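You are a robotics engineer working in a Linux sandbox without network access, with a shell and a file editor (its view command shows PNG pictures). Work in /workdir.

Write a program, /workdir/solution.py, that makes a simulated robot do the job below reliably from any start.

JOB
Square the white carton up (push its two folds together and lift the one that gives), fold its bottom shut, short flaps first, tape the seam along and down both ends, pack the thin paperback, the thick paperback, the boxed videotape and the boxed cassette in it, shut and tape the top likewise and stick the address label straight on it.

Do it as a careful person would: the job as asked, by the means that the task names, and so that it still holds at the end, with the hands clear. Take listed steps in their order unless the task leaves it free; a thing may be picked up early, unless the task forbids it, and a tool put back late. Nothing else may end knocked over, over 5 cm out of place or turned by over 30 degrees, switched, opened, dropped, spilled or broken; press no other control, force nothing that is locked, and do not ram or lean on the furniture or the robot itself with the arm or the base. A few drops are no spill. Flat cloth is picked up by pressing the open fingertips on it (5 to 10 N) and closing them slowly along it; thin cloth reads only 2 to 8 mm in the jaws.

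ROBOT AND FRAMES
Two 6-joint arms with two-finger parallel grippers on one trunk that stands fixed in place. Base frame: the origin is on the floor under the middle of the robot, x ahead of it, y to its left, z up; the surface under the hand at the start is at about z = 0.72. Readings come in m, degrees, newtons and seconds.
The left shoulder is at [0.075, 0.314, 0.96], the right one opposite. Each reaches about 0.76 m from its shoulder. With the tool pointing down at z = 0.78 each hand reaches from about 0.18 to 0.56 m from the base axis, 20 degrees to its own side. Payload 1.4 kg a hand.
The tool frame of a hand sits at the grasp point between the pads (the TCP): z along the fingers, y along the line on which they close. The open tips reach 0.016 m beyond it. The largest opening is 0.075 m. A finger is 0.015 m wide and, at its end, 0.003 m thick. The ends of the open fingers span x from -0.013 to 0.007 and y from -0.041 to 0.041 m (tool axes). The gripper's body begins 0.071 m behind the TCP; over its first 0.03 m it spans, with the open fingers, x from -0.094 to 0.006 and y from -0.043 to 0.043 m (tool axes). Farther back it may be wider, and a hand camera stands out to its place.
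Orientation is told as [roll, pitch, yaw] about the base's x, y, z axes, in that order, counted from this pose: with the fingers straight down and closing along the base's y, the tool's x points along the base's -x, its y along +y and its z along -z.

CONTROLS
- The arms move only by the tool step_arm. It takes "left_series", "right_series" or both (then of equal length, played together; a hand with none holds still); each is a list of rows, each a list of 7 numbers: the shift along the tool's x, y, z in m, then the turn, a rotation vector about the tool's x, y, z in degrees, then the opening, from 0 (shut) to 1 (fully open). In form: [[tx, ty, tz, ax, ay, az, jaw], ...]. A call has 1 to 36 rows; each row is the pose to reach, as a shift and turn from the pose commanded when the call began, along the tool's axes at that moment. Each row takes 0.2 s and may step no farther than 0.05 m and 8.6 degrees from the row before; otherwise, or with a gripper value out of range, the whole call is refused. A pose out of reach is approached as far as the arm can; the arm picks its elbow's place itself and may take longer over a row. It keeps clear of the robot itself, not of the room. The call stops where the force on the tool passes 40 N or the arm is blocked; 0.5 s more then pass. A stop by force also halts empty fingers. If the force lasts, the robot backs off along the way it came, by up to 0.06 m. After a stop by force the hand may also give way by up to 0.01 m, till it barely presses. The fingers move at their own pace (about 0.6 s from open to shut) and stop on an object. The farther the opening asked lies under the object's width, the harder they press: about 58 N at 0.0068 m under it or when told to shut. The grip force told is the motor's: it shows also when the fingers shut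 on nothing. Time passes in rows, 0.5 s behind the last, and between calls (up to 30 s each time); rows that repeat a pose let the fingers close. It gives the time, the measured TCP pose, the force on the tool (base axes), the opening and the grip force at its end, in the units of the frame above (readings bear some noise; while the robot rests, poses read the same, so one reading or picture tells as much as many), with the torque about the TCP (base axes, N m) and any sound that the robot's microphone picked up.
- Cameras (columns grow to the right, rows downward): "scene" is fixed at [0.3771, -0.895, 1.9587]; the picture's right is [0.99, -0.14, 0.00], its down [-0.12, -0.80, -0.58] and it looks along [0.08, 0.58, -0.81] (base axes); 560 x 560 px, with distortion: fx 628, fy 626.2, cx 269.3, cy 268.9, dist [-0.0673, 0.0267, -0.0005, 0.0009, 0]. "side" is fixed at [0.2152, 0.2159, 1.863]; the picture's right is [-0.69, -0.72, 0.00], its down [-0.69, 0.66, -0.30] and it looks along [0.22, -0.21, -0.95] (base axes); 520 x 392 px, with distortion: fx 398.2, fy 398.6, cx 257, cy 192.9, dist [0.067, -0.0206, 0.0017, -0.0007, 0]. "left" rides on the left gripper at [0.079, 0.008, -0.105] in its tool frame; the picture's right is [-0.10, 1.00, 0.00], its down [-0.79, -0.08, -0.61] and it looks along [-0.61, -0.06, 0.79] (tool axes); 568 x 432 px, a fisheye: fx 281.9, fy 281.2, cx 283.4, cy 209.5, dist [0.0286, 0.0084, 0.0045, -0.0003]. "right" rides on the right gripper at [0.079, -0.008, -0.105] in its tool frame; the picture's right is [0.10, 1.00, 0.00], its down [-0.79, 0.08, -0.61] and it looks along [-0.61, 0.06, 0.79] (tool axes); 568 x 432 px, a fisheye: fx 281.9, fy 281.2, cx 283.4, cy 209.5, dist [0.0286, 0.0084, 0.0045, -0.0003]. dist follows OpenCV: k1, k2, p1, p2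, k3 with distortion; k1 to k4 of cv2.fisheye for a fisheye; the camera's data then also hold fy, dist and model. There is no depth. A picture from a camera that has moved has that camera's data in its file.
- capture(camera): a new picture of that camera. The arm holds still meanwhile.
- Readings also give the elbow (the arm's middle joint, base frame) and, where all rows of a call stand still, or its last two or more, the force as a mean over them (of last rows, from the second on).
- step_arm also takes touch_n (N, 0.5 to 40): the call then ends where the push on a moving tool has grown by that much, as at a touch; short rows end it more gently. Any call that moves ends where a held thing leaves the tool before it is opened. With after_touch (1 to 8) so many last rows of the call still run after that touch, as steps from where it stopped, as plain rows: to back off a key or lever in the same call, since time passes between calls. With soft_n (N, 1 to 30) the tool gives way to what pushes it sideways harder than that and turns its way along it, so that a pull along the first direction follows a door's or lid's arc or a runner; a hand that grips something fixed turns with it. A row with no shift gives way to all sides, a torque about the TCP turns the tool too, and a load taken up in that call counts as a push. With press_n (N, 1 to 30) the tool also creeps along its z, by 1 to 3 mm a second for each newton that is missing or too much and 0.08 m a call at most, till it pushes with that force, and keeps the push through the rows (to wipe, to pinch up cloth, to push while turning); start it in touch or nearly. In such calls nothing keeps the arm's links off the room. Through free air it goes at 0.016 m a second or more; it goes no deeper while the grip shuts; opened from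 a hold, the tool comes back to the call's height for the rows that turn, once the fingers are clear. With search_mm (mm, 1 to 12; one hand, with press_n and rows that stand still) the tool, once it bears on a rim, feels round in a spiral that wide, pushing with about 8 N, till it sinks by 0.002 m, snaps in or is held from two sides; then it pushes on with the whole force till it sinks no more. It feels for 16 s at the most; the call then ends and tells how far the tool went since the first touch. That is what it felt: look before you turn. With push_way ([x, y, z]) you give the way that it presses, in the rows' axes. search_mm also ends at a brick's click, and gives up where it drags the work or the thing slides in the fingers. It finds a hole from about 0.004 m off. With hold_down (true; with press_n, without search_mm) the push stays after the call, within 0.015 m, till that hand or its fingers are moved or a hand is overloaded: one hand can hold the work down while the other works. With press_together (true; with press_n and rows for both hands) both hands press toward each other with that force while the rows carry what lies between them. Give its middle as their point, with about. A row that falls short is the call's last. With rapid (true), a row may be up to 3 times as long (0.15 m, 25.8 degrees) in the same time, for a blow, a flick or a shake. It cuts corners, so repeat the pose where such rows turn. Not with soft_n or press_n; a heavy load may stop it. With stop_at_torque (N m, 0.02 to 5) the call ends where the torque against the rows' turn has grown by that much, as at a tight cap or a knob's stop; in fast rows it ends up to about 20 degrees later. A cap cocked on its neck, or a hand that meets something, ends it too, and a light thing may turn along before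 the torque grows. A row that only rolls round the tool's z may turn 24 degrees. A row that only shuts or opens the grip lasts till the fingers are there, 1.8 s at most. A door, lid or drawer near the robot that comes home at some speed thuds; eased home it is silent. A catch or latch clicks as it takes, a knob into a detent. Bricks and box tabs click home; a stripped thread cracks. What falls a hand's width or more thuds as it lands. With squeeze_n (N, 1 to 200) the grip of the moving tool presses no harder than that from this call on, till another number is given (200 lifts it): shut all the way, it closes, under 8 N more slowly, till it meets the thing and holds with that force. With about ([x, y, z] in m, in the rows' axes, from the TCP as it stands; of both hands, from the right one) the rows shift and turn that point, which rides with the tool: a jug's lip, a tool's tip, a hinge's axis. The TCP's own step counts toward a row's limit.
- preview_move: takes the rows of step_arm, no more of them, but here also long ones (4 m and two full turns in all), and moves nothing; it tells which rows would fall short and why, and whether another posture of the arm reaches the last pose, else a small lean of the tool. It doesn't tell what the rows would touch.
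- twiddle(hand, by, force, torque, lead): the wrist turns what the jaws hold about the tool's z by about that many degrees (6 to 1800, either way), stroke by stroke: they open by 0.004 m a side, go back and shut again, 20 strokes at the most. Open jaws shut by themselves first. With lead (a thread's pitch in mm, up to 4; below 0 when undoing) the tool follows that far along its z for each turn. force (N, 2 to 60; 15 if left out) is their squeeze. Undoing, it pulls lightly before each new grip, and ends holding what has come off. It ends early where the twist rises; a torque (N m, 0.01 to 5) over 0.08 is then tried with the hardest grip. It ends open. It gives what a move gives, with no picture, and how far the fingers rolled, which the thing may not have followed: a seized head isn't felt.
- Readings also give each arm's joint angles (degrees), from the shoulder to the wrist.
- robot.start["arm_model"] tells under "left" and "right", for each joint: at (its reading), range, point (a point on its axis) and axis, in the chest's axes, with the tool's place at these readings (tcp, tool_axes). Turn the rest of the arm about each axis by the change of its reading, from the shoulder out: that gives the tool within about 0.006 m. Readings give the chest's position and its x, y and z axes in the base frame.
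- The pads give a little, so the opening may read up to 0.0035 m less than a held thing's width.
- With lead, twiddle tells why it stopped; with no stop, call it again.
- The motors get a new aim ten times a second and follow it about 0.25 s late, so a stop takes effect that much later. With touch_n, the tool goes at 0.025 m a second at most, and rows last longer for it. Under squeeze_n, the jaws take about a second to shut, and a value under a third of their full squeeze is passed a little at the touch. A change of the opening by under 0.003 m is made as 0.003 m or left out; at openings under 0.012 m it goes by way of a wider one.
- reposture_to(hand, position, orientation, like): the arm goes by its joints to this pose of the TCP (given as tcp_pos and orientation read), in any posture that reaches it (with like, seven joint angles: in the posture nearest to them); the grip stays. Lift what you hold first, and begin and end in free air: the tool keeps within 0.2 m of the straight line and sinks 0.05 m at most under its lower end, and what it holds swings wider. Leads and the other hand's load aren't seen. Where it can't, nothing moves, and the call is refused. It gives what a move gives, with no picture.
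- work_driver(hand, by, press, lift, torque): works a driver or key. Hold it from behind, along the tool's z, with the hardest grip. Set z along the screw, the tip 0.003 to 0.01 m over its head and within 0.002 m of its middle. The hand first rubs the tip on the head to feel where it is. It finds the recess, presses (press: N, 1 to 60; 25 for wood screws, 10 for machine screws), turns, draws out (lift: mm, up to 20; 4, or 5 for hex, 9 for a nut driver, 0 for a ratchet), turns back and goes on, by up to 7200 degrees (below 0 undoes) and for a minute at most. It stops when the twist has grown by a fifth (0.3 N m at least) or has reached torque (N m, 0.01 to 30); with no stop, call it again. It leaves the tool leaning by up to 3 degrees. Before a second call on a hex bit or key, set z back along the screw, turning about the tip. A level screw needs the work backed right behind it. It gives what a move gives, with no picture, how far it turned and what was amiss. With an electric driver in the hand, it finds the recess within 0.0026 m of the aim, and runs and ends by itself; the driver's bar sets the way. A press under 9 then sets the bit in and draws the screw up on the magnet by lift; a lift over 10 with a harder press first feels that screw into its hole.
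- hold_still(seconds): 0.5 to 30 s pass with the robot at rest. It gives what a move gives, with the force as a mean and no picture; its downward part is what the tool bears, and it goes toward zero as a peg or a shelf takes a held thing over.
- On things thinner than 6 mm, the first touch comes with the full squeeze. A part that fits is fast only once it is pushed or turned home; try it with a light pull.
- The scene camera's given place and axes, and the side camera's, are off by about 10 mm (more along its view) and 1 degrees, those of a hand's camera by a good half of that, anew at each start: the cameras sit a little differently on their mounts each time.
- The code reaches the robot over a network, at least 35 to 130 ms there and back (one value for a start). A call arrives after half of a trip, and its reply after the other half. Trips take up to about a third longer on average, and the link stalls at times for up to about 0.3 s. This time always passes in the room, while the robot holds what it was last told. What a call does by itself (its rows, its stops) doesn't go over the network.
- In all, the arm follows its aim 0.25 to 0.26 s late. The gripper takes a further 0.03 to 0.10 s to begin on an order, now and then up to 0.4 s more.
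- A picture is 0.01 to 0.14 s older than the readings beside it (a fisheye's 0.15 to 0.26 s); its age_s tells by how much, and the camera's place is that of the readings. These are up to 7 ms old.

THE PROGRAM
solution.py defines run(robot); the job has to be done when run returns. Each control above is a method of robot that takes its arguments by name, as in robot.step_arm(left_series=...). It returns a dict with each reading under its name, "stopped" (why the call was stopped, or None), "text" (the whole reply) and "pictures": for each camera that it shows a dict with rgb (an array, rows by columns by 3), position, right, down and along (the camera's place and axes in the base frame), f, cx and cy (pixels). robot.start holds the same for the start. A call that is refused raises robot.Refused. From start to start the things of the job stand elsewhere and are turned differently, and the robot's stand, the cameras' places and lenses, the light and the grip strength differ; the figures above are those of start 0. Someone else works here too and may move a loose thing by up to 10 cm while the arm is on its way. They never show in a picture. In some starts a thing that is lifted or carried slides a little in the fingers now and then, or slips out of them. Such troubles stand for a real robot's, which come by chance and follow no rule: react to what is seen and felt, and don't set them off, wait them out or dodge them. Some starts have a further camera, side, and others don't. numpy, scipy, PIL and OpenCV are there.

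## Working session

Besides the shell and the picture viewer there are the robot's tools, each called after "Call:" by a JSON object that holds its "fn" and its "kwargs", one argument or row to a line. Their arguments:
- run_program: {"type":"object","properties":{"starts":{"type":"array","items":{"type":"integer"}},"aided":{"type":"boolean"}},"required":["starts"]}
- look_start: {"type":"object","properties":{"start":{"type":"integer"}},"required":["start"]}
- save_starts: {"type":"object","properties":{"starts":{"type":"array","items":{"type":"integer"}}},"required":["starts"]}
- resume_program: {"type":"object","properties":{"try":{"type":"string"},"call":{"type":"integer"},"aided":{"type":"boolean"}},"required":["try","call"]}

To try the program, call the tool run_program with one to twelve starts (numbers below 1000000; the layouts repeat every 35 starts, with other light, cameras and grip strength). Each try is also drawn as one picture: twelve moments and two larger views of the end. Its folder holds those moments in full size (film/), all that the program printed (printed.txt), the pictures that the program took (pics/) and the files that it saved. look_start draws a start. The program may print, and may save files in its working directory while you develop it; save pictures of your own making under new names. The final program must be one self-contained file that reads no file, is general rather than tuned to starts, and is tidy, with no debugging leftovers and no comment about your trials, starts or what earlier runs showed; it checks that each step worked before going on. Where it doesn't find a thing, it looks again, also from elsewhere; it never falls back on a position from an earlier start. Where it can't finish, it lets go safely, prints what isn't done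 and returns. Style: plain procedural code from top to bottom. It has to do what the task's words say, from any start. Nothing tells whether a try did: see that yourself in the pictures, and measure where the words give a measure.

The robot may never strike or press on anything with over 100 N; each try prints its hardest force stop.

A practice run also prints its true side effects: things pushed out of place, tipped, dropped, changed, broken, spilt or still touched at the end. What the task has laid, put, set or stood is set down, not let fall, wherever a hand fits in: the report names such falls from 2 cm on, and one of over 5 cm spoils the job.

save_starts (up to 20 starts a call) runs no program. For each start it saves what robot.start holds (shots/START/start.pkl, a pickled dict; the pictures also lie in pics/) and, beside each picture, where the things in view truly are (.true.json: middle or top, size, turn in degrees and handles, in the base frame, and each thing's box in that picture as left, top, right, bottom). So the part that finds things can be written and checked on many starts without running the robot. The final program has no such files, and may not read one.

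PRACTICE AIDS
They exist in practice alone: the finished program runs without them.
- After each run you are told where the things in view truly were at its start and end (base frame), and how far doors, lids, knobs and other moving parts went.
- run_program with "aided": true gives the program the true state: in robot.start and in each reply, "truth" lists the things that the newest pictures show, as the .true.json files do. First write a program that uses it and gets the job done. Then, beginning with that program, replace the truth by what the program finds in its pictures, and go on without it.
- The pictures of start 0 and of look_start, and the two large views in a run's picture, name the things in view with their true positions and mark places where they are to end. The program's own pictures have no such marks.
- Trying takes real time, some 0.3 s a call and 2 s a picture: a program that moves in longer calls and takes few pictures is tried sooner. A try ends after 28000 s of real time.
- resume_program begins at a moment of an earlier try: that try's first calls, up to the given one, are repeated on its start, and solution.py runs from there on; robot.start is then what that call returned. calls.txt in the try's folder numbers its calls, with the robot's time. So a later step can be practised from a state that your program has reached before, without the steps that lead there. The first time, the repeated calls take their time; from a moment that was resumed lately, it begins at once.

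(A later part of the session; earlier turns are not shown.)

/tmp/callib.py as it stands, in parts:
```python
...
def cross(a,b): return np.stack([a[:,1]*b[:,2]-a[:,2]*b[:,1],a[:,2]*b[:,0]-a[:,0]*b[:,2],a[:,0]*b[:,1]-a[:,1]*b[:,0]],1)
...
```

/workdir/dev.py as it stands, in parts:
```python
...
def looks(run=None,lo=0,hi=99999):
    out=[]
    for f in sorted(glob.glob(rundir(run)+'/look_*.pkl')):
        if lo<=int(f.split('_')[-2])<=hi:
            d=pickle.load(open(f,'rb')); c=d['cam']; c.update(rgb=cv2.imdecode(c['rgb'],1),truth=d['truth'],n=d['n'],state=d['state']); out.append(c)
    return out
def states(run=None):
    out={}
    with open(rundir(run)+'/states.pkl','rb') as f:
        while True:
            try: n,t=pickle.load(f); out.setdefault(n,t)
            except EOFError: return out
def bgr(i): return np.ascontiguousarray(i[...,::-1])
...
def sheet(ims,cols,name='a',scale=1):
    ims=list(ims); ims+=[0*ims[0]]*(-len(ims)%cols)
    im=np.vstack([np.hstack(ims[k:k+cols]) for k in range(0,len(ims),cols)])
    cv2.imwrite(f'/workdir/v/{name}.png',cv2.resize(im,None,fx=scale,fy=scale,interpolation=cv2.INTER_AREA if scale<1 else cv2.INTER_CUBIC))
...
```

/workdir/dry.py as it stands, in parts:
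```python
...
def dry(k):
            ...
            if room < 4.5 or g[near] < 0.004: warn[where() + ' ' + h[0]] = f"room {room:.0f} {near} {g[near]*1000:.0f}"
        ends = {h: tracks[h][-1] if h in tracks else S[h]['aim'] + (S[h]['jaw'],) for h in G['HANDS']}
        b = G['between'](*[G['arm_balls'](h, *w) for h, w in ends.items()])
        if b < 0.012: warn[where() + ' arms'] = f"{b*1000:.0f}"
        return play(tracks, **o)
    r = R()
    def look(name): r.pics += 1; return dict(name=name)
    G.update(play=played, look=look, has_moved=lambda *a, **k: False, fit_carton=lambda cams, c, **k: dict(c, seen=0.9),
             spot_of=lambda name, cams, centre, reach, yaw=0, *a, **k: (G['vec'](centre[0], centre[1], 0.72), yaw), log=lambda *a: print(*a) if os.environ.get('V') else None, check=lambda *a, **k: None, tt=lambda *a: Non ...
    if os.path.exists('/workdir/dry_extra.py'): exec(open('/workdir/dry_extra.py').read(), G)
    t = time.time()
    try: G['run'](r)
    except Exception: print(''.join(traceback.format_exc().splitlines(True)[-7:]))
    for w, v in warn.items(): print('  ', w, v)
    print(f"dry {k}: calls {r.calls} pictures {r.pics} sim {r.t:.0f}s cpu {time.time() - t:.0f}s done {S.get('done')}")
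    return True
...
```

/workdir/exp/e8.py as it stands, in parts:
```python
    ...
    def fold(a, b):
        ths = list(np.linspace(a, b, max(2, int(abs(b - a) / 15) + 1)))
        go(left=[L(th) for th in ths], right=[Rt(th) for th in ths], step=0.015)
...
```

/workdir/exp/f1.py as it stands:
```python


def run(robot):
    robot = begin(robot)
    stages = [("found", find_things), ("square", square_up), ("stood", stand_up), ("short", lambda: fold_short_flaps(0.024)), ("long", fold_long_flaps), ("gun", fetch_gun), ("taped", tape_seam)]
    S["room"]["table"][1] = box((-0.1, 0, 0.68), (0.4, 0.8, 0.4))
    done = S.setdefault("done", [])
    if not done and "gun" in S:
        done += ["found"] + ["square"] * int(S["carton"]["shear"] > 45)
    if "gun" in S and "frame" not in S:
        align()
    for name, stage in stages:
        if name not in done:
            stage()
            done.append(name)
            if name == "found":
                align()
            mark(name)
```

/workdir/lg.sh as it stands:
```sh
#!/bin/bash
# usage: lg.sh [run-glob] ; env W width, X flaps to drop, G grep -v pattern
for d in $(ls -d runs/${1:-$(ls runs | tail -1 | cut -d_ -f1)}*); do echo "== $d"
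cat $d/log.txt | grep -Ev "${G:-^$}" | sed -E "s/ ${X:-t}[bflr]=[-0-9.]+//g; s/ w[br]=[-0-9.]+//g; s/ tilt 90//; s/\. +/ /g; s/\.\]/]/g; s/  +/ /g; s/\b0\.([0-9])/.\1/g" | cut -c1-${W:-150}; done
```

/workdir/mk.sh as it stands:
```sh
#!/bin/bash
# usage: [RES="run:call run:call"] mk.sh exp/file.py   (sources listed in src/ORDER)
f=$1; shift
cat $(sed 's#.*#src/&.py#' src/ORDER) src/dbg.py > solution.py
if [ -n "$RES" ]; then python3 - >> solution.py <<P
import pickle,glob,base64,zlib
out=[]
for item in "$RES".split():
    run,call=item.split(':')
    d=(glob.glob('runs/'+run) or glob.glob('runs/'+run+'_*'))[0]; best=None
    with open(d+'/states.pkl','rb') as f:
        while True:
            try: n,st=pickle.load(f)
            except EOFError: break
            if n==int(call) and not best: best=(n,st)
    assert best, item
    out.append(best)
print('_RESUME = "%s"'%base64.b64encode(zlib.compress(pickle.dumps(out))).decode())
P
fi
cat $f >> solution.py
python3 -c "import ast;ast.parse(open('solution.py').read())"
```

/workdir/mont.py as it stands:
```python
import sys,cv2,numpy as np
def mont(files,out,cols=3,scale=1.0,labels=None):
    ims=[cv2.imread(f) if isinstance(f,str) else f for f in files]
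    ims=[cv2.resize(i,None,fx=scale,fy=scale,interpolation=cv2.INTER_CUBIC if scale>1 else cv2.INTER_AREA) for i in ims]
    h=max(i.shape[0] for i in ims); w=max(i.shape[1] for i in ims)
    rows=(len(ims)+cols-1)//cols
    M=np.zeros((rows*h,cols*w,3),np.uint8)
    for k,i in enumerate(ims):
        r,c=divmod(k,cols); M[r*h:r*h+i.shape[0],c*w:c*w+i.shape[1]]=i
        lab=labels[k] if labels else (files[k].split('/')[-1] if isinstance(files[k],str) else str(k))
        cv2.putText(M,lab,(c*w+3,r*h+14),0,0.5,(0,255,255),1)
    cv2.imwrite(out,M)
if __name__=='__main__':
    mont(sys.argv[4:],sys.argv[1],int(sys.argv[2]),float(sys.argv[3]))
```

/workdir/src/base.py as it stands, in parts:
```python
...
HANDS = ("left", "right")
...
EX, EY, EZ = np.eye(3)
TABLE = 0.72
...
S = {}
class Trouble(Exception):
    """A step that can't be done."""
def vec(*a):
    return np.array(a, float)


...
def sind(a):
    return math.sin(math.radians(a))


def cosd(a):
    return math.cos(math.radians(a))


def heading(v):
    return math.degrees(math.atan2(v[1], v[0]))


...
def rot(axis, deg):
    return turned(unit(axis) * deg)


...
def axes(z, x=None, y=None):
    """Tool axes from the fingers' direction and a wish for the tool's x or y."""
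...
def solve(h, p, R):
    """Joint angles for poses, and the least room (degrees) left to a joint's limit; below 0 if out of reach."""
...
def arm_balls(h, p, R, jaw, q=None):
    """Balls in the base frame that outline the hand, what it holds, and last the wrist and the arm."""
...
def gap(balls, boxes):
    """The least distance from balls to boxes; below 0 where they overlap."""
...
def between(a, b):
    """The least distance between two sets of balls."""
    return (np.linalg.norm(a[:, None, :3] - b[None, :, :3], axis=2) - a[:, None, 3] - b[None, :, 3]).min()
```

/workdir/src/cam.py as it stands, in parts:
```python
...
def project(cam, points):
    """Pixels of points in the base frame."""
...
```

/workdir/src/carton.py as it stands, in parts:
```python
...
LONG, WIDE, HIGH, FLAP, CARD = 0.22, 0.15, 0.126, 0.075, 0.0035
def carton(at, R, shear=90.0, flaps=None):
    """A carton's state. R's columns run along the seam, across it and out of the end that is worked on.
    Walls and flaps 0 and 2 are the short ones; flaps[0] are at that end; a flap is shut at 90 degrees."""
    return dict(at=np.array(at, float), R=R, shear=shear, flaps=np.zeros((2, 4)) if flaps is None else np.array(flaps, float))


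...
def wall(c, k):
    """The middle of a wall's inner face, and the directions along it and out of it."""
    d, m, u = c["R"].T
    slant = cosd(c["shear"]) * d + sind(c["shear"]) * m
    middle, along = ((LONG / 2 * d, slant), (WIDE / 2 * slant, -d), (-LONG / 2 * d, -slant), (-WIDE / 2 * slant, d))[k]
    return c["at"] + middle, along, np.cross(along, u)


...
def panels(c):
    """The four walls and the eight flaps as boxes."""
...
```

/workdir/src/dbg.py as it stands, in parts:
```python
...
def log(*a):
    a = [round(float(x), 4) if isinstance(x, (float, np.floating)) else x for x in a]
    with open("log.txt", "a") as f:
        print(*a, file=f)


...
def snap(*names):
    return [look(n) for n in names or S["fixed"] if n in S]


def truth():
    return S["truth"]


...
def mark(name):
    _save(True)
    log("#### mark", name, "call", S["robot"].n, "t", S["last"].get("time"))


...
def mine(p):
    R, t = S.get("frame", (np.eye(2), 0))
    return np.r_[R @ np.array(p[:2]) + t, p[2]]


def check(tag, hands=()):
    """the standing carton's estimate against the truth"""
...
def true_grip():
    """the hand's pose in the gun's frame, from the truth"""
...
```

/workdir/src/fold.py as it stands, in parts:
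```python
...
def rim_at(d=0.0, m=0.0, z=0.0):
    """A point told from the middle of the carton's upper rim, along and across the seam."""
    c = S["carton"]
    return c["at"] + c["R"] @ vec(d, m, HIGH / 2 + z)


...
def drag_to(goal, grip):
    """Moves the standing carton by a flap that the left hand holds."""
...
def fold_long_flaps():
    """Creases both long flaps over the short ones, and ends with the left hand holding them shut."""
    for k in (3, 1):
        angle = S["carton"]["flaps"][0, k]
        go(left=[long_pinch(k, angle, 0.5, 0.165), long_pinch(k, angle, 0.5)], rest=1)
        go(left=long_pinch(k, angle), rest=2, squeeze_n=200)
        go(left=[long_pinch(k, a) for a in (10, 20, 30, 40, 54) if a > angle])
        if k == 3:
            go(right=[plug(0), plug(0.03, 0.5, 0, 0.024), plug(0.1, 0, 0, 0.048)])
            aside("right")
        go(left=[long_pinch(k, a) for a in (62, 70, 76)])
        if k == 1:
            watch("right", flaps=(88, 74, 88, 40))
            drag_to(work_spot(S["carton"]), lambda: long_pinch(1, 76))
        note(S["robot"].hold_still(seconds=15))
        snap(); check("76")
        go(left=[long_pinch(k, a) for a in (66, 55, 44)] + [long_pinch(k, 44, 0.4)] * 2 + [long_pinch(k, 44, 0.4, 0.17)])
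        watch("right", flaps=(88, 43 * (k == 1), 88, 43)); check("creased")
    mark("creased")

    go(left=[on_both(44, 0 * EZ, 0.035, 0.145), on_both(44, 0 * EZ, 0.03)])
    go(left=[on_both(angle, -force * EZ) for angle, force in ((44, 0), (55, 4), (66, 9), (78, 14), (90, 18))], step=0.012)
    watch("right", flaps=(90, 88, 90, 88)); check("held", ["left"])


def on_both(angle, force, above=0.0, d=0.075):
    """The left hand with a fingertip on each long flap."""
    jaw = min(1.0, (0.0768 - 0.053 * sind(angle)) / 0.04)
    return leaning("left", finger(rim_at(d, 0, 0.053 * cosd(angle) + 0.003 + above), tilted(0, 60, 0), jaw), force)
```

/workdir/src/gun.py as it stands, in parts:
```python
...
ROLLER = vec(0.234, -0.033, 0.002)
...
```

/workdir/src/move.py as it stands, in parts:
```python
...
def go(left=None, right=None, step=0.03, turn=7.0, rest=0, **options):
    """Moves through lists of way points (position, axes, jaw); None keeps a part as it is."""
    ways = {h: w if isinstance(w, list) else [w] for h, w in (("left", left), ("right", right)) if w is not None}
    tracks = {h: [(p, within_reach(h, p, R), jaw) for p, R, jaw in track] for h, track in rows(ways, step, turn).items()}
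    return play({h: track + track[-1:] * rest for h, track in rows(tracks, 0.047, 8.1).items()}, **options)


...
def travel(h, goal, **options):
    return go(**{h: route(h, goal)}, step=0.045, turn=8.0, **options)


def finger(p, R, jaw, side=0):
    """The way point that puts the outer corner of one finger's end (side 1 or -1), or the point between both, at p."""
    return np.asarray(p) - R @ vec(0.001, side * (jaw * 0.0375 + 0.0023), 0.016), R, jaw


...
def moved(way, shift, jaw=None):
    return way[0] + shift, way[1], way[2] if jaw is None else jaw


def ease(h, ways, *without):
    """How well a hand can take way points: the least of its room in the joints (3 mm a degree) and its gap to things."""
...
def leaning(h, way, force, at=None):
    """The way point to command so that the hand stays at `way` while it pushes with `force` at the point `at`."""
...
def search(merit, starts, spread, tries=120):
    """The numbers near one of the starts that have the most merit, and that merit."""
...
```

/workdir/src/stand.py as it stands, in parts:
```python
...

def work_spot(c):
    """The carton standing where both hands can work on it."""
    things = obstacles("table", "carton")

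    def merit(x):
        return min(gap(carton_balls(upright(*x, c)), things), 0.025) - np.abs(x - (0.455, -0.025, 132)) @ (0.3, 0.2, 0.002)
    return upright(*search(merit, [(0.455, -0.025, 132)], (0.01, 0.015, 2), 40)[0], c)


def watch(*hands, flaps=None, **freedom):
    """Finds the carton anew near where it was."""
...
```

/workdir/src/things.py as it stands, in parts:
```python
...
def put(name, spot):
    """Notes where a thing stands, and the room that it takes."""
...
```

```bash
cd /workdir && cat > src/tape.py <<'E'


# ---------------------------------------------------------------- taping

ON_WALL, ON_TOP = LONG / 2 + CARD + 0.012, CARD + 0.012


def gun_way(d, z, slant):
    """The way point that puts the roller's middle at a point by the rim; the handle leans by slant along the seam."""
    seam, _, up = S["carton"]["R"].T
    x, y = -up * cosd(slant) - seam * sind(slant), -seam * cosd(slant) + up * sind(slant)
    R = np.column_stack([x, y, np.cross(x, y)])
    return rim_at(d, 0, z) + R @ (S["grip"][0] - ROLLER), R @ S["grip"][1], 0.0


def roller_now():
    hand, c = S["right"], S["carton"]
    return (hand["p"] + hand["R"] @ S["grip"][1].T @ (ROLLER - S["grip"][0]) - rim_at()) @ c["R"]


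def roll(*steps, left=None, step=0.008):
    """Leads the roller through steps (d, z, slant, push along the seam, push upward), and tells what was heard.
    What the roller then lacks, other than toward the card that it presses on, is added to later steps."""
    R, ways = S["carton"]["R"], []
    for d, z, slant, along, up in steps:
        ways.append(leaning("right", moved(gun_way(d, z, slant), R @ S["trim"]), R @ vec(along, 0, up), rim_at(d, 0, z)))
    reply = go(right=ways, left=left, step=step, turn=6, rest=1)
    if reply["stopped"]:
        raise Trouble("the tape gun was stopped: " + reply["stopped"])
    lack = (vec(d, 0, z) - roller_now()) * (along == 0, 1, up == 0)
    S["trim"] = np.clip(S["trim"] + np.clip(0.7 * lack, -0.008, 0.008), -0.02, 0.02)
    report(steps[-1])
    return reply["text"].partition("heard:")[2]


def side_hold(x, force, above=0.0):
    """The left hand bearing on the far long flap, clear of the gun's track."""
    R = axes(S["carton"]["R"] @ rot(EZ, x[1]) @ vec(sind(x[2]), 0, -cosd(x[2])), x=-EZ) @ rot(EZ, x[3])
    return leaning("left", finger(rim_at(x[0], -0.062, CARD + above), R, 0), force)


def best_side_hold():
    track = ((0.02, ON_TOP, 5), (0.11, ON_TOP, 25), (0.14, 0.02, 45), (0.14, 0, 62), (ON_WALL, -0.055, 62), (ON_WALL, -0.055, 30))
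    gun = np.vstack([arm_balls("right", *gun_way(*point))[::2] for point in track])

    def merit(x):
        ways = [side_hold(x, 0 * EZ), side_hold(x, -14 * EZ)]
        room = min(between(arm_balls("left", *way)[::2], gun) for way in ways)
        return min(room, ease("left", ways, "carton"), 0.04) - np.abs(x - (0.04, 145, 60, -60)) @ (0.1, 2e-5, 1e-4, 2e-5)
    x, room = search(merit, [(0.06, 145, 60, -60)], (0.02, 12, 6, 15), 60)
    log("   side hold", x, room)
    return x


def tape_seam():
    """Lays one strip up the far end, along the seam and down the near end."""
    seam, S["trim"] = S["carton"]["R"][:, 0], np.zeros(3)
    hold = lambda push: on_both(90, -18 * EZ - push * seam)
    travel("right", gun_way(-0.175, -0.045, -64))
    roll((-0.145, -0.055, -64, 0, 0))
    roll((-ON_WALL, -0.055, -64, 0, 0), (-ON_WALL, -0.055, -64, 4, 0), left=[hold(0), hold(3)])
    roll((-ON_WALL, -0.025, -64, 4, 0))
    roll((-ON_WALL, 0.003, -62, 3.5, 0))
    roll((-0.135, 0.008, -60, 0, 0), (-0.13, 0.03, -40, 0, 0), (-0.108, 0.03, 0, 0, 0), left=hold(0), step=0.015)
    roll((-0.108, ON_TOP, 0, 0, 0), (-0.108, ON_TOP, 0, 0, -4))
    for d in (-0.07, -0.03, 0.015):
        roll((d, ON_TOP, 3, 0, -4))
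    x = best_side_hold()
    go(left=[on_both(90, 0 * EZ, 0.01, 0.085), on_both(90, 0 * EZ, 0.035, 0.13)])
    travel("left", side_hold(x, 0 * EZ, 0.035))
    go(left=[side_hold(x, 0 * EZ, 0.004), side_hold(x, -14 * EZ)], step=0.012, rest=1)
    watch(); check("hold", ["left"]); mark("hold")
    for d, slant in ((0.06, 12), (0.108, 20)):
        roll((d, ON_TOP, slant, 0, -4))
    roll((0.112, 0.028, 24, 0, 0), (0.138, 0.022, 48, 0, 0), (0.14, 0.0, 62, 0, 0), step=0.015)
    roll((ON_WALL, 0, 62, 0, 0), (ON_WALL, 0, 62, -4, 0), left=[side_hold(x, -14 * EZ), side_hold(x, -14 * EZ + 2.5 * seam)])
    for z in (-0.028, -0.055):
        roll((ON_WALL, z, 64, -4, 0))
    snap("left")
    roll((ON_WALL, -0.055, 48, -3, 0), (ON_WALL, -0.055, 28, -3, 0))
    roll((0.15, -0.05, 30, 0, 0), (0.15, 0.05, 20, 0, 0), (0.0, 0.07, 10, 0, 0), left=side_hold(x, -14 * EZ), step=0.02)
    go(left=[side_hold(x, 0 * EZ, 0.01), side_hold(x, 0 * EZ, 0.06)])
    snap(); snap("left"); check("off")
E
cat >> src/dbg.py <<'E'


def report(step):
    snap("side" if "side" in S else "scene"); g = S["grip"]; a = roller_now(); R = S["carton"]["R"]
    if "blue tape gun" in truth():
        S["grip"] = true_grip()
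    b = roller_now(); X = (S["right"]["R"] @ S["grip"][1].T)[:, 0]; S["grip"] = g
    t = truth().get("white carton"); err = ""
    if t and t["fresh"]:
        c = S["carton"]; w = mine(t["centre"]); mid, _, o = wall(c, 1 if (w - c["at"]) @ R[:, 1] > 0 else 3)
        err = np.round(1000 * (w - mid - o * CARD / 2) @ R), t["yaw"]
    log("   R", S["robot"].n, np.round(vec(*step) * (1000, 1000, 1, 1, 1)), "is", np.round(1000 * a), np.round(1000 * b), "beta", round(heading((-X[2], -X @ R[:, 0]))), "trim", np.round(S["trim"] * 1000), "carton", *err)
E
python3 - <<'E'
import re
s=open('/workdir/src/stand.py').read()
s=s.replace('''def work_spot(c):
    """The carton standing where both hands can work on it."""''','''def work_spot(c, wish=(0.455, -0.025, 132)):
    """The carton standing where both hands can work on it."""''').replace("np.abs(x - (0.455, -0.025, 132))","np.abs(x - wish)").replace("[(0.455, -0.025, 132)], (0.01","[wish], (0.01")
open('/workdir/src/stand.py','w').write(s)
s=open('/workdir/src/fold.py').read()
s=s.replace('drag_to(work_spot(S["carton"]),','drag_to(work_spot(S["carton"], (0.44, -0.015, 138)),').replace("def on_both(angle, force, above=0.0, d=0.075):","def on_both(angle, force, above=0.0, d=0.05):")
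open('/workdir/src/fold.py','w').write(s)
s=open('/workdir/dry.py').read()
s=s.replace("tg=lambda *a: None,","tg=lambda *a: None, report=lambda *a: None,")
open('/workdir/dry.py','w').write(s)
E
RES="065_start9:128" ./mk.sh exp/f1.py && V=1 python3 dry.py
```

```text
   ~~ call 129 ['heard: rip snap']
   ~~ call 130 ['heard: rip snap']
   ~~ call 131 ['heard: rip snap']
   ~~ call 132 ['heard: rip snap']
   ~~ call 133 ['heard: rip snap']
   ~~ call 134 ['heard: rip snap']
   ~~ call 135 ['heard: rip snap']
   ~~ call 136 ['heard: rip snap']
   ~~ call 137 ['heard: rip snap']
   ~~ call 138 ['heard: rip snap']
   ~~ call 139 ['heard: rip snap']
   ~~ call 140 ['heard: rip snap']
   ~~ call 141 ['heard: rip snap']
   ~~ call 142 ['heard: rip snap']
   ~~ call 143 ['heard: rip snap']
#### mark creased call 143 t 262.7
   ~~ call 144 ['heard: rip snap']
   ~~ call 145 ['heard: rip snap']
#### mark long call 145 t 268.9
   parking [-0.1972 -0.0155 48.3309] 0.018938472911338874
   ~~ call 146 ['heard: rip snap']
   ~~ call 147 ['heard: rip snap']
   ~~ call 148 ['heard: rip snap']
   ~~ call 149 ['heard: rip snap']
   ~~ call 150 ['heard: rip snap']
   ~~ call 151 ['heard: rip snap']
   ~~ call 152 ['heard: rip snap']
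   ~~ call 153 ['heard: rip snap']
   ~~ call 154 ['heard: rip snap']
   ~~ call 155 ['heard: rip snap']
#### mark gun call 155 t 294.3
   ~~ call 156 ['heard: rip snap']
   ~~ call 157 ['heard: rip snap']
   ~~ call 158 ['heard: rip snap']
   ~~ call 159 ['heard: rip snap']
   ~~ call 160 ['heard: rip snap']
   ~~ call 161 ['heard: rip snap']
   ~~ call 162 ['heard: rip snap']
   ~~ call 163 ['heard: rip snap']
   ~~ call 164 ['heard: rip snap']
   ~~ call 165 ['heard: rip snap']
   side hold [  0.0712 148.2812  59.8317 -58.3969] 0.02874171496275548
   ~~ call 166 ['heard: rip snap']
   ~~ call 167 ['heard: rip snap']
   ~~ call 168 ['heard: rip snap']
#### mark hold call 168 t 325.0
   ~~ call 169 ['heard: rip snap']
   ~~ call 170 ['heard: rip snap']
   ~~ call 171 ['heard: rip snap']
   ~~ call 172 ['heard: rip snap']
   ~~ call 173 ['heard: rip snap']
   ~~ call 174 ['heard: rip snap']
   ~~ call 175 ['heard: rip snap']
   ~~ call 176 ['heard: rip snap']
   ~~ call 177 ['heard: rip snap']
#### mark taped call 177 t 348.7
   take_gun:1333<shift_gun:1358<fetch_gun:1371 r room 28 gun -9
   take_gun:1335<shift_gun:1358<fetch_gun:1371 r room 42 gun -12
   lay_gun:1350<shift_gun:1364<fetch_gun:1371 r room 49 board -2
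   take_gun:1333<fetch_gun:1372 r room 6 gun -0
   take_gun:1335<fetch_gun:1372 r room 6 gun -12
   roll:1402<tape_seam:1450 arms 10
dry 0: calls 49 pictures 36 sim 349s cpu 2s done ['found', 'square', 'stood', 'short', 'long', 'gun', 'taped']
```

```bash
cd /workdir && sed -i 's/print(\*a) if os.environ.get(.V.) else None/print(*a) if os.environ.get("V") and "~~" not in a[0] else None/' dry.py && sed -i 's/(0.15, 0.05, 20, 0, 0), (0.0, 0.07, 10, 0, 0)/(0.145, 0.04, 20, 0, 0), (-0.04, 0.08, 0, 0, 0)/' src/tape.py && RES="065_start9:128" ./mk.sh exp/f1.py && python3 dry.py
```

```text
   take_gun:1333<shift_gun:1358<fetch_gun:1371 r room 28 gun -9
   take_gun:1335<shift_gun:1358<fetch_gun:1371 r room 42 gun -12
   lay_gun:1350<shift_gun:1364<fetch_gun:1371 r room 49 board -2
   take_gun:1333<fetch_gun:1372 r room 6 gun -0
   take_gun:1335<fetch_gun:1372 r room 6 gun -12
   roll:1402<tape_seam:1450 arms 10
dry 0: calls 49 pictures 36 sim 349s cpu 2s done ['found', 'square', 'stood', 'short', 'long', 'gun', 'taped']
```

Call:
{"fn": "resume_program", "kwargs": {
  "try": "065_start9",
  "call": 128,
  "aided": true
}}

```text
start 9: the program ran to its end; ended at 368 s after 105 calls; force stops 0; side effects: post gun is still touched; picture: runs/067_start9/film.png
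truly, at the start (base frame, m): white carton middle [0.495, 0.045, 0.722], turned -90.0 degrees; thin paperback middle [0.639, 0.417, 0.782], turned -132.0 degrees; white carton inside top [0.437, 0.045, 0.798], turned -90.0 degrees; thick paperback middle [0.601, 0.375, 0.783], turned -132.0 degrees; boxed videotape middle [0.561, 0.331, 0.78], turned -132.0 degrees; boxed cassette middle [0.525, 0.292, 0.763], turned -132.0 degrees; address label middle [0.445, -0.448, 0.803], turned -90.0 degrees; white carton back bottom flap middle [0.393, -0.105, 0.731], turned to 0.0 degrees (shut 90.0, open 0.0); white carton front bottom flap middle [0.393, 0.045, 0.722], turned to 0.0 degrees (shut 90.0, open 0.0); white carton left bottom flap middle [0.397, 0.08, 0.728], turned to 0.0 degrees (shut 90.0, open 0.0); white carton back wall middle [0.494, -0.105, 0.731], turned to 178.0 degrees (shut 90.0, open 0.0); white carton left wall middle [0.495, 0.08, 0.728], turned to 2.0 degrees (shut 90.0, open 0.0); white carton back top flap middle [0.596, -0.105, 0.731], turned to 0.0 degrees (shut 90.0, open 0.0); white carton front top flap middle [0.596, 0.045, 0.722], turned to 0.0 degrees (shut 90.0, open 0.0); white carton left top flap middle [0.592, 0.08, 0.728], turned to 0.0 degrees (shut 90.0, open 0.0); blue tape gun middle [0.508, -0.306, 0.757], turned 2.0 degrees
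truly, at the end (base frame, m): white carton middle [0.384, -0.101, 0.859], turned -45.0 degrees; thin paperback middle [0.639, 0.417, 0.782], turned -132.0 degrees; white carton inside top [0.438, -0.047, 0.916], turned -45.0 degrees; thick paperback middle [0.601, 0.375, 0.783], turned -132.0 degrees; boxed videotape middle [0.561, 0.331, 0.78], turned -132.0 degrees; boxed cassette middle [0.525, 0.292, 0.763], turned -132.0 degrees; address label middle [0.445, -0.448, 0.803], turned -90.0 degrees; blue tape gun middle [0.505, -0.108, 1.131], turned -50.0 degrees; white carton left bottom flap middle [0.386, 0.005, 0.918], turned to 90.0 degrees (shut 90.0, open 0.0); white carton back bottom flap middle [0.465, -0.019, 0.922], turned to 90.3 degrees (shut 90.0, open 0.0); white carton left wall middle [0.359, 0.032, 0.859], turned to 89.8 degrees (shut 90.0, open 0.0); white carton back wall middle [0.492, 0.008, 0.859], turned to 90.2 degrees (shut 90.0, open 0.0); white carton front bottom flap middle [0.411, -0.074, 0.922], turned to 90.3 degrees (shut 90.0, open 0.0); white carton right bottom flap middle [0.49, -0.099, 0.918], turned to 90.0 degrees (shut 90.0, open 0.0); white carton left top flap middle [0.358, 0.032, 0.762], turned to -0.3 degrees (shut 90.0, open 0.0); white carton back top flap middle [0.492, 0.008, 0.758], turned to 0.3 degrees (shut 90.0, open 0.0)
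truly, parts that move: white carton back bottom flap turns from 90 (shut) to 0 (open) degrees: 0 at the start, -2.8 to 90.3 on the way, 90.3 at the end; white carton front bottom flap turns from 90 (shut) to 0 (open) degrees: 0 at the start, -1.4 to 90.3 on the way, 90.3 at the end; white carton left bottom flap turns from 90 (shut) to 0 (open) degrees: 0 at the start, 0 to 105.5 on the way, 90 at the end; white carton back wall turns from 90 (shut) to 0 (open) degrees: 178 at the start, 90.1 to 178 on the way, 90.2 at the end; white carton left wall turns from 90 (shut) to 0 (open) degrees: 2 at the start, 2 to 89.9 on the way, 89.8 at the end; white carton back top flap turns from 90 (shut) to 0 (open) degrees: 0 at the start, -1.7 to 1.9 on the way, 0.3 at the end; white carton front top flap turns from 90 (shut) to 0 (open) degrees: 0 at the start, 0 to 1.6 on the way, 1.1 at the end; white carton left top flap turns from 90 (shut) to 0 (open) degrees: 0 at the start, -0.4 to 0 on the way, -0.3 at the end
```

```bash
cd /workdir && G='^ *G |find' W=200 ./lg.sh
```

```text
== runs/067_start9
 [76] t=235.1 n=137 at [460 -14 857] az 125.8 sh 88 fl [104 1 110 -2] seen .92 | err [-0 -1 -3] -.9 | b75 f-1 l88 l87 r89
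 [creased] t=238.3 n=141 at [478 -11 857] az 126.9 sh 88 fl [86 -0 89 42] seen .86 | err [-0 -1 -2] .1 | b42 f-1 l83 l87 r88
 [76] t=264.8 n=152 at [440 -15 858] az 138.0 sh 90 fl [88 77 88 34] seen .86 | err [ 3 6 -2] .2 tilt 91 | b34 f75 l89 l89 r89
 [creased] t=267.9 n=156 at [435 -34 858] az 136.9 sh 90 fl [88 44 88 36] seen .87 | err [-1 -0 -1] .1 | b34 f43 l87 l90 r86
#### mark creased call 156 t 267.9
 [held] t=274.7 n=161 at [442 -39 857] az 135.8 sh 90 fl [90 91 90 90] seen .87 | err [-0 -1 -2] -.0 | b90 f90 l90 l90 r90
 l tip [56 1 3] err [-57 -4 61] rerr [-1 18 -1] F [ 1 0 16] w .0436
#### mark long call 161 t 274.7
 parking [-.1972 -.0155 48.3309] .0189
#### mark gun call 188 t 307.2
 R 191 [-145 -55 -64 0 0] is [-139 4 -51] [-139 4 -46] beta -66 trim [-4 -3 -3] carton [0 1 2] -45.0
 ~~ call 192 ['heard: rip']
 R 193 [-126 -55 -64 4 0] is [-127 -3 -54] [-126 -3 -49] beta -66 trim [-4 -1 -3] carton [0 1 2] -45.0
 ~~ call 194 ['heard: rip']
 R 195 [-126 -25 -64 4 0] is [-127 -3 -27] [-125 -5 -21] beta -65 trim [-4 1 -2] carton [0 1 2] -45.0
 ~~ call 196 ['heard: rip']
 R 197 [-126 3 -62 4 0] is [-115 9 9] [-115 9 14] beta -65 trim [-4 -5 -6] carton [0 1 2] -45.0
 R 199 [-108 30 0 0 0] is [-108 -6 26] [-107 -8 31] beta -1 trim [-4 -1 -4] carton [0 1 2] -45.0
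 ~~ call 200 ['heard: rip']
 R 201 [-108 16 0 0 -4] is [-107 0 11] [-103 -1 16] beta -1 trim [-5 -1 -4] carton [0 1 2] -45.0
 ~~ call 202 ['heard: rip']
 R 203 [-70 16 3 0 -4] is [-72 -1 12] [-72 -2 16] beta 3 trim [-3 -0 -4] carton [0 1 2] -45.0
 ~~ call 204 ['heard: rip']
 R 205 [-30 16 3 0 -4] is [-34 -2 13] [-34 -2 16] beta 4 trim [-0 1 -4] carton [0 1 2] -45.0
 ~~ call 206 ['heard: rip']
 R 207 [15 16 3 0 -4] is [13 -1 12] [15 -3 16] beta 3 trim [ 2 2 -4] carton [0 1 2] -45.0
 side hold [ .083 143.3759 60.3595 -51.1159] .0328
 [hold] t=340.8 n=212 at [442 -41 857] az 135.0 sh 91 fl [90 91 90 91] seen .89 | err [-2 -3 -2] -.8 | b90 f90 l90 l90 r90
 l tip [ 87 -58 10] err [-13 14 39] rerr [ 7 8 -3] F [ 2 -3 20] w .0
#### mark hold call 212 t 340.8
 ~~ call 213 ['heard: rip, rip']
 R 214 [60 16 12 0 -4] is [67 -0 13] [68 -0 17] beta 11 trim [-3 2 -4] carton [2 3 2] -45.0
 ~~ call 215 ['heard: rip']
 R 216 [108 16 20 0 -4] is [108 1 15] [109 0 16] beta 19 trim [-3 1 -4] carton [2 3 2] -45.0
 R 218 [140 0 62 0 0] is [137 1 -0] [139 0 3] beta 62 trim [-1 1 -4] carton [2 3 2] -45.0
 ~~ call 219 ['heard: rip']
 R 220 [126 0 62 -4 0] is [111 4 11] [110 9 14] beta 67 trim [ -1 -2 -11] carton [2 4 2] -45.0
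 ~~ call 221 ['heard: rip']
 R 222 [126 -28 64 -4 0] is [89 9 13] [91 9 14] beta 77 trim [ -1 -8 -19] carton [2 4 2] -45.0
 R 224 [126 -55 64 -4 0] is [80 4 9] [83 5 13] beta 84 trim [ -1 -11 -20] carton [2 4 2] -45.0
 ~~ call 226 ['heard: rip, rip']
 R 227 [126 -55 28 -3 0] is [ 46 -34 14] [ 46 -28 17] beta 48 trim [ -1 -3 -20] carton [2 4 2] -45.0
 ~~ call 228 ['heard: snap']
 R 229 [-40 80 0 0 0] is [-43 -3 63] [-41 -3 69] beta 1 trim [ 1 -1 -12] carton [2 4 2] -45.0
 [off] t=367.5 n=233 at [442 -41 857] az 135.0 sh 91 fl [90 91 90 91] seen .89 | err [-2 -1 -2] -.8 | b90 f90 l90 l90 r90
#### mark taped call 233 t 367.5
```

```bash
cd /workdir && rm -f v/a.png; cat > /tmp/a.py <<'E'
exec(open('dev.py').read())
L=looks('067_start9',196,240)
ims=[]
for l in L:
    if l['n'] in (201,207,216,220,227,231,232,233):
        p=project(l,np.array([[0.44,-0.04,0.92]]))[0].astype(int); r=60 if l['name']=='side' else 90 if l['name']=='scene' else 200
        im=bgr(cv2.getRectSubPix(l['rgb'],(2*r,2*r),(float(p[0]),float(p[1]))))
        im=cv2.resize(im,(340,340),interpolation=cv2.INTER_CUBIC); cv2.putText(im,str(l['n']),(5,20),0,0.7,(0,255,255),2)
        ims.append(im)
sheet(ims,4)
E
python3 /tmp/a.py
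```

```text
(no output)
```

View /workdir/v/a.png

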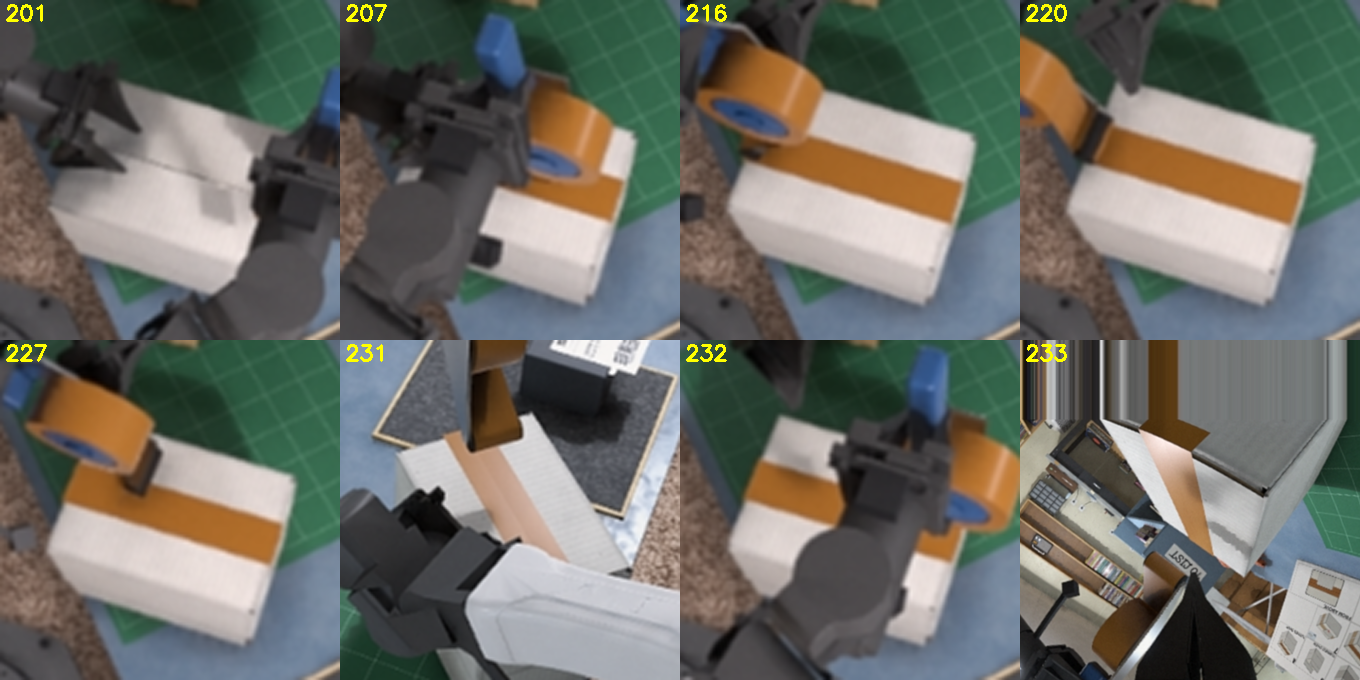

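```bash
cd /workdir && cat > /tmp/a.py <<'E'
exec(open('dev.py').read())
log=print
T=states('067_start9'); S.update(T[233]); S['right']['load']=[]; put('gun',S['parking'])
c=S['carton']
def posed(s,end,lift=0.008):
    R=rot(EZ,(end[2]-heading(c['R'][:,0]))*min(1,1.6*s))@rot(c['R'][:,0],90*s)@c['R']
    at=c['at']+(vec(end[0],end[1],0)-c['at'])*s
    at[2]=TABLE+lift-R[2]@vec(0,-WIDE/2-CARD,-HIGH/2-FLAP)
    return carton(at,R,90,c['flaps'])
def grip(h,x,now,side,clear=0.0,jaw=0.8):
    k=1 if h=='left' else -1; d,m,u=now['R'].T
    w=-cosd(x[1])*u-sind(x[1])*m; n=-k*d
    R=axes(sind(x[0])*n+cosd(x[0])*w,x=side*n)
    return finger(now['at']+k*(LONG/2+CARD+clear)*d+x[2]*m+x[3]*u,R,jaw)
for end in ((0.46,-0.02,90),(0.43,-0.02,90),(0.43,-0.02,105),(0.40,-0.02,90)):
  P=[posed(s,end) for s in (0,0.25,0.5,0.75,1)]
  for h in HANDS:
    for side in (1,-1):
        def merit(x):
            if not 5<x[0]<85: return -1
            own=gap(arm_balls(h,*grip(h,x,P[0],side,0.02)),panels(P[0]))
            return min(ease(h,[grip(h,x,p,side) for p in P],'carton'),own*2,0.03)-0.2*abs(x[2])-0.2*abs(x[3])
        x,m=search(merit,[(t,p,0,0) for t in (15,35,55,75) for p in (60,80,100,120)],(8,8,0.008,0.008),100)
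        print(end,h,side,np.round(x,3),round(m,3),[round(float(solve(h,*grip(h,x,p,side)[:2])[1])) for p in P])
E
time python3 /tmp/a.py
```

```text
(0.46, -0.02, 90) left 1 [37.163 84.505 -0.    -0.001] -0.0 [0, -2, 6, 15, 17]
(0.46, -0.02, 90) left -1 [55. 60.  0.  0.] 0.03 [28, 24, 46, 32, 15]
(0.46, -0.02, 90) right 1 [33.113 80.504 -0.    -0.   ] 0.03 [14, 36, 34, 22, 21]
(0.46, -0.02, 90) right -1 [39.135 88.17  -0.006 -0.005] 0.019 [7, 11, 31, 45, 45]
(0.43, -0.02, 90) left 1 [37.163 84.505 -0.    -0.001] -0.0 [0, -3, 5, 15, 16]
(0.43, -0.02, 90) left -1 [55. 60.  0.  0.] 0.03 [28, 22, 44, 32, 23]
(0.43, -0.02, 90) right 1 [17.656 80.079  0.     0.   ] 0.029 [29, 43, 27, 16, 16]
(0.43, -0.02, 90) right -1 [39.135 88.17  -0.006 -0.005] 0.019 [7, 11, 32, 46, 46]
(0.43, -0.02, 105) left 1 [37.163 84.505 -0.    -0.001] -0.0 [0, -10, -9, -7, -6]
(0.43, -0.02, 105) left -1 [55. 60.  0.  0.] 0.03 [28, 23, 34, 39, 28]
(0.43, -0.02, 105) right 1 [32.596 83.396  0.     0.   ] 0.03 [13, 32, 47, 40, 19]
(0.43, -0.02, 105) right -1 [36.93  88.492 -0.003 -0.004] 0.013 [10, 4, 17, 26, 28]
(0.4, -0.02, 90) left 1 [37.163 84.505 -0.    -0.001] -0.0 [0, -4, 4, 14, 15]
(0.4, -0.02, 90) left -1 [55. 60.  0.  0.] 0.03 [28, 21, 41, 33, 28]
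(0.4, -0.02, 90) right 1 [33.113 82.873 -0.     0.001] 0.03 [13, 35, 34, 21, 21]
(0.4, -0.02, 90) right -1 [39.135 88.17  -0.006 -0.005] 0.019 [7, 11, 32, 44, 48]
real	0m6.168s
user	0m5.942s
sys	0m0.127s
```

```bash
cd /workdir && cat src/things.py src/see.py
```

```text
# ---------------------------------------------------------------- the things on the table

BOARD = [(0.728, "warm", 1.0, oblong(0, 0, 0.34, 0.27)), (0.728, "warm", -1.0, oblong(0, 0, 0.326, 0.256))]
RACK = [spine(name, item["slot"]) for name, item in ITEMS.items()]
HANDLE = 0.757


def standing(spot, parts):
    """Boxes (x, y, length, width, top) that stand on the table round a spot (place, turn)."""
    R = rot(EZ, spot[1])
    return [box(spot[0] + R @ vec(x, y, (top - TABLE) / 2), (length, width, top - TABLE), R) for x, y, length, width, top in parts]


def put(name, spot):
    """Notes where a thing stands, and the room that it takes."""
    S[name] = spot[:2]
    if name in ITEMS:
        length, width, height = ITEMS[name]["size"]
        parts = [(0, 0, length, width, RACK_FLOOR + height)]
    else:
        parts = {"gun": [(0, 0, 0.124, 0.025, 0.77), (0.06, 0, 0.025, 0.07, 0.786), (0.129, 0.027, 0.106, 0.06, 0.786),
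                         (0.129, 0.027, 0.06, 0.106, 0.786), (0.205, -0.018, 0.085, 0.06, 0.786)],
                 "label": [(0.026, 0, 0.12, 0.118, 0.803)], "board": [(0, 0, 0.34, 0.27, 0.728)],
                 "rack": [(0, 0, 0.205, 0.2, 0.75)]}[name]
    S["room"][name] = standing(spot, parts)
    if name == "label":
        S["room"][name].append(box(spot[0] + 0.082 * EZ, (0.114, 0.076, 0.004), rot(EZ, spot[1])))


def beside(spot, x, y, z=0.0):
    return spot[0] + rot(EZ, spot[1]) @ vec(x, y, z)


def put_carton(c):
    S["carton"], S["room"]["carton"] = c, panels(c)


def table_limits(cams):
    """Notes the table's near edge, and walls off what stands behind the bare table."""
    xs, ys = np.arange(0.15, 0.95, 0.01), np.arange(-0.4, 0.41, 0.05)
    points = xs[:, None, None] * EX + ys[:, None] * EY + TABLE * EZ
    votes = np.zeros(points.shape[:2], np.float32)
    for cam in cams:
        if cam["name"] in HANDS:
            red, seen = sample(cam, cv2.blur(paint(cam, "red"), (3, 3)), project(cam, points))
            votes += seen & (red - S[cam["name"]]["cast"] @ vec(1, -1, 0) < -0.13)
    covered = np.abs((points - S["carton"]["at"]) @ S["carton"]["R"])
    bare = (votes >= 2) | ((covered[..., 0] < 0.19) & (covered[..., 2] < 0.14))
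    bare = bare & np.roll(bare, 1, 0)
    far = np.where(bare.any(0), xs[::-1][bare[::-1].argmax(0)], 0.6)
    S["room"]["far"] = [box((x + 0.105, y, TABLE + 0.17), (0.2, 0.05, 0.34)) for x, y in zip(far, ys) if x < 0.85]
    S["edge"] = float(np.median(xs[(votes >= 2).argmax(0)][np.abs(ys) < 0.26]))


def colour_casts(cams):
    """Takes each camera's idea of white from the flat carton."""
    c = S["carton"]
    points = c["at"] + np.stack(np.meshgrid(np.linspace(-0.15, 0.15, 8), [0.005], np.linspace(-0.1, 0.1, 8)), -1)[0] @ c["R"].T
    for name in {cam["name"] for cam in cams}:
        samples = [sample(cam, cam["rgb"], project(cam, points)) for cam in cams if cam["name"] == name]
        colours = np.log(np.vstack([values[seen] for values, seen in samples] + [[(200, 200, 200)]]) + 8.0)
        S[name]["cast"] = np.clip(np.median(colours - colours.mean(1, keepdims=True), 0), -0.12, 0.12)


def viewpoint(h, target, sideways=0, least=0.3):
    """A way point from which a hand's camera sees a target clear of the fingers."""
    azimuth = heading(target - S[h]["shoulder"]) + sideways
    best = (-1, None)
    for far in least + np.arange(0, 0.21, 0.04):
        for tilt in range(-20, 46, 5):
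            R = rot(EZ, azimuth) @ rot(EY, -tilt) @ DOWN
            way = (target - R @ (far * unit((-0.35, 0, 0.94)) + S[h]["mount"][0]), R, 1.0)
            merit = min(ease(h, [way]), 0.03) - 0.01 * far - 1e-5 * tilt
            best = max(best, (merit, way), key=lambda b: b[0])
    return best[1]


def view(h, target, sideways=0, least=0.3):
    travel(h, viewpoint(h, target, sideways, least), rest=1)
    return look(h)


def aside(*hands):
    """Takes hands to their own sides, from where their cameras see the middle of the table."""
    for h in hands:
        side = (1, -1)[h == "right"]
        travel(h, (vec(0.3, side * 0.2, 1.0), rot(EZ, -40 * side) @ rot(EY, -30) @ DOWN, S[h]["jaw"]))


def pictures(*hands):
    """New pictures of the fixed cameras and of these hands' cameras."""
    return [look(name) for name in S["fixed"] + list(hands)]


SHAPES = {"flat carton": (FLAT, 0.07), "gun": (GUN, 0.045), "label": (LABEL, 0.15), "board": (BOARD, 0.045), "rack": (RACK, 0.11)}


def spot_of(name, cams, centre, reach, yaw=0, turn=180, hands=HANDS):
    """Where a thing is; if it doesn't stand out in the pictures, the hands look for it from other sides."""
    shapes, enough = SHAPES[name]
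    for h, sideways in [(h, sideways) for sideways in (0, 30, -30) for h in hands] + [(None, 0)]:
        at, found, contrast = find(cams, shapes, centre, reach, yaw, turn)
        log("   find", name, at[:2].round(3), round(found, 1), round(contrast, 2))
        if contrast > enough:
            return at, wrapped(found)
        if h:
            cams, reach = cams + [view(h, vec(*centre[:2], TABLE), sideways)], max(reach, 0.15)
    raise Trouble(f"the {name} is not found")


def has_moved(name, spot, cams):
    """Whether a thing stands out much better somewhere else than where it was."""
    here = contrast_at(cams, SHAPES[name][0], spot[0], 0.008, spot[1] + vec(-3, 0, 3), 0.004)[2]
    return contrast_at(cams, SHAPES[name][0], spot[0], 0.12, spot[1] + np.arange(-30, 31, 3), 0.004)[2] > 1.25 * here


def put_rack(spot):
    put("rack", spot)
    for name, item in ITEMS.items():
        put(name, (beside(spot, 0, item["slot"]), spot[1]))


def find_things():
    for _ in range(2):
        cams = survey()
        if calibrate(cams):
            break
    put_carton(lying(*spot_of("flat carton", cams, (0.5, 0.05), 0.3), 2))
    colour_casts(cams)
    table_limits(cams)
    put("board", spot_of("board", cams, (0.47, -0.36), 0.2, 0, 45, ["right"]))
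    put("gun", spot_of("gun", cams, S["board"][0], 0.2, hands=["right"]))
    put("label", spot_of("label", cams, S["board"][0], 0.2, S["board"][1], 90, ["right"]))
    put_rack(spot_of("rack", cams, (0.5, 0.35), 0.28, hands=["left"]))
    S["gun's place"] = S["gun"]


# ---------------------------------------------------------------- finding flat shapes

def paint(cam, kind):
    """How pale, blue, warm or red the pixels of a picture are."""
    if kind not in cam:
        r, g, b = np.log(cam["rgb"].astype(np.float32) + 8).transpose(2, 0, 1)
        cam.update(pale=np.minimum(r, np.minimum(g, b)), blue=b - (r + g) / 2, warm=r - b, red=r - g)
    return cam[kind]


def from_above(cams, kind, points):
    """The pictures laid over each other at a table of points; nearer cameras count more."""
    total, weights = 0.0, 1e-9
    for cam in cams:
        values, seen = sample(cam, paint(cam, kind), project(cam, points))
        weight = seen / ((points - cam["at"]) ** 2).sum(2) ** 1.5
        total, weights = total + values * weight, weights + weight
    return (total / weights).astype(np.float32), np.float32(weights > 1e-6)


def oblong(x, y, length, width):
    return vec(x, y) + vec([1, 1], [-1, 1], [-1, -1], [1, -1]) * vec(length, width) / 2


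def disc(x, y, radius):
    return np.array([(x + radius * cosd(a), y + radius * sind(a)) for a in range(0, 360, 15)])


def contrast_at(cams, shapes, centre, reach, yaws, pixel):
    """The place and turn at which shapes (height, paint, weight, outline) stand out most, and how much."""
    n, k = round(reach / pixel), round(max(np.linalg.norm(s[3], axis=1).max() for s in shapes) / pixel) + 6
    steps = np.arange(-n - k, n + k + 1) * pixel
    score = np.zeros((len(yaws), 2 * n + 1, 2 * n + 1))
    for z, kind, weight, outline in shapes:
        values, seen = from_above(cams, kind, vec(*centre[:2], z) + steps[:, None, None] * EX + steps[:, None] * EY)
        around = cv2.GaussianBlur(values, (0, 0), 2) / np.maximum(cv2.GaussianBlur(seen, (0, 0), 2), 1e-3)
        detail = np.clip((values - around) * seen, -0.2, 0.2)
        for i, yaw in enumerate(yaws):
            corners = (outline @ rot(EZ, yaw)[:2, :2].T / pixel + k + 0.375)[:, ::-1]
            mask = cv2.fillConvexPoly(np.zeros((8 * k + 4, 8 * k + 4), np.uint8), np.int32(np.round(corners * 64)), 1, shift=4)
            mask = cv2.resize(np.float32(mask), (2 * k + 1, 2 * k + 1), interpolation=cv2.INTER_AREA)
            edge = mask - cv2.GaussianBlur(mask, (0, 0), 2)
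            score[i] += weight * cv2.matchTemplate(detail, edge / (edge * edge).sum(), cv2.TM_CCORR)
    i, x, y = np.unravel_index(score.argmax(), score.shape)
    return vec(centre[0] + (x - n) * pixel, centre[1] + (y - n) * pixel, TABLE), float(yaws[i]), float(score.max())


def find(cams, shapes, centre, reach, yaw=0, turn=180):
    """Searches coarsely and then finely; gives the place on the table, the turn and the contrast."""
    at, yaw, _ = contrast_at(cams, shapes, centre, reach, yaw + np.arange(-turn, turn + 1, 3), 0.004)
    at, yaw, _ = contrast_at(cams, shapes, at, 0.008, yaw + np.arange(-3, 3.1, 0.75), 0.002)
    return contrast_at(cams, shapes, at, 0.003, yaw + np.arange(-1, 1.1, 0.25), 0.001)


FLAT = [(0.73, "pale", 1.0, oblong(0, 0, 0.374, 0.276))] + [(0.73, "pale", -0.15, oblong(-0.035, y, 0.006, 0.07)) for y in (-0.1, 0.1)]
GUN = [(0.782, "warm", 0.3, disc(0.129, 0.027, 0.053)), (0.784, "blue", 0.3, disc(0.129, 0.027, 0.036)),
       (0.765, "blue", 1.0, oblong(0, 0, 0.122, 0.026))]
LABEL = [(0.803, "pale", 1.0, oblong(0, 0, 0.114, 0.076))]
ITEMS = {"thin paperback": dict(size=(0.176, 0.02, 0.108), slot=-0.084, paint=("pale", -1.0)),
         "thick paperback": dict(size=(0.178, 0.03, 0.11), slot=-0.028, paint=("blue", 1.0)),
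         "boxed videotape": dict(size=(0.19, 0.027, 0.105), slot=0.031, paint=("pale", 0.7)),
         "boxed cassette": dict(size=(0.109, 0.017, 0.07), slot=0.084, paint=("red", 1.0))}
RACK_FLOOR = 0.728


def spine(name, y=0.0):
    item = ITEMS[name]
    return (RACK_FLOOR + item["size"][2], *item["paint"], oblong(0, y, *item["size"][:2]))
```

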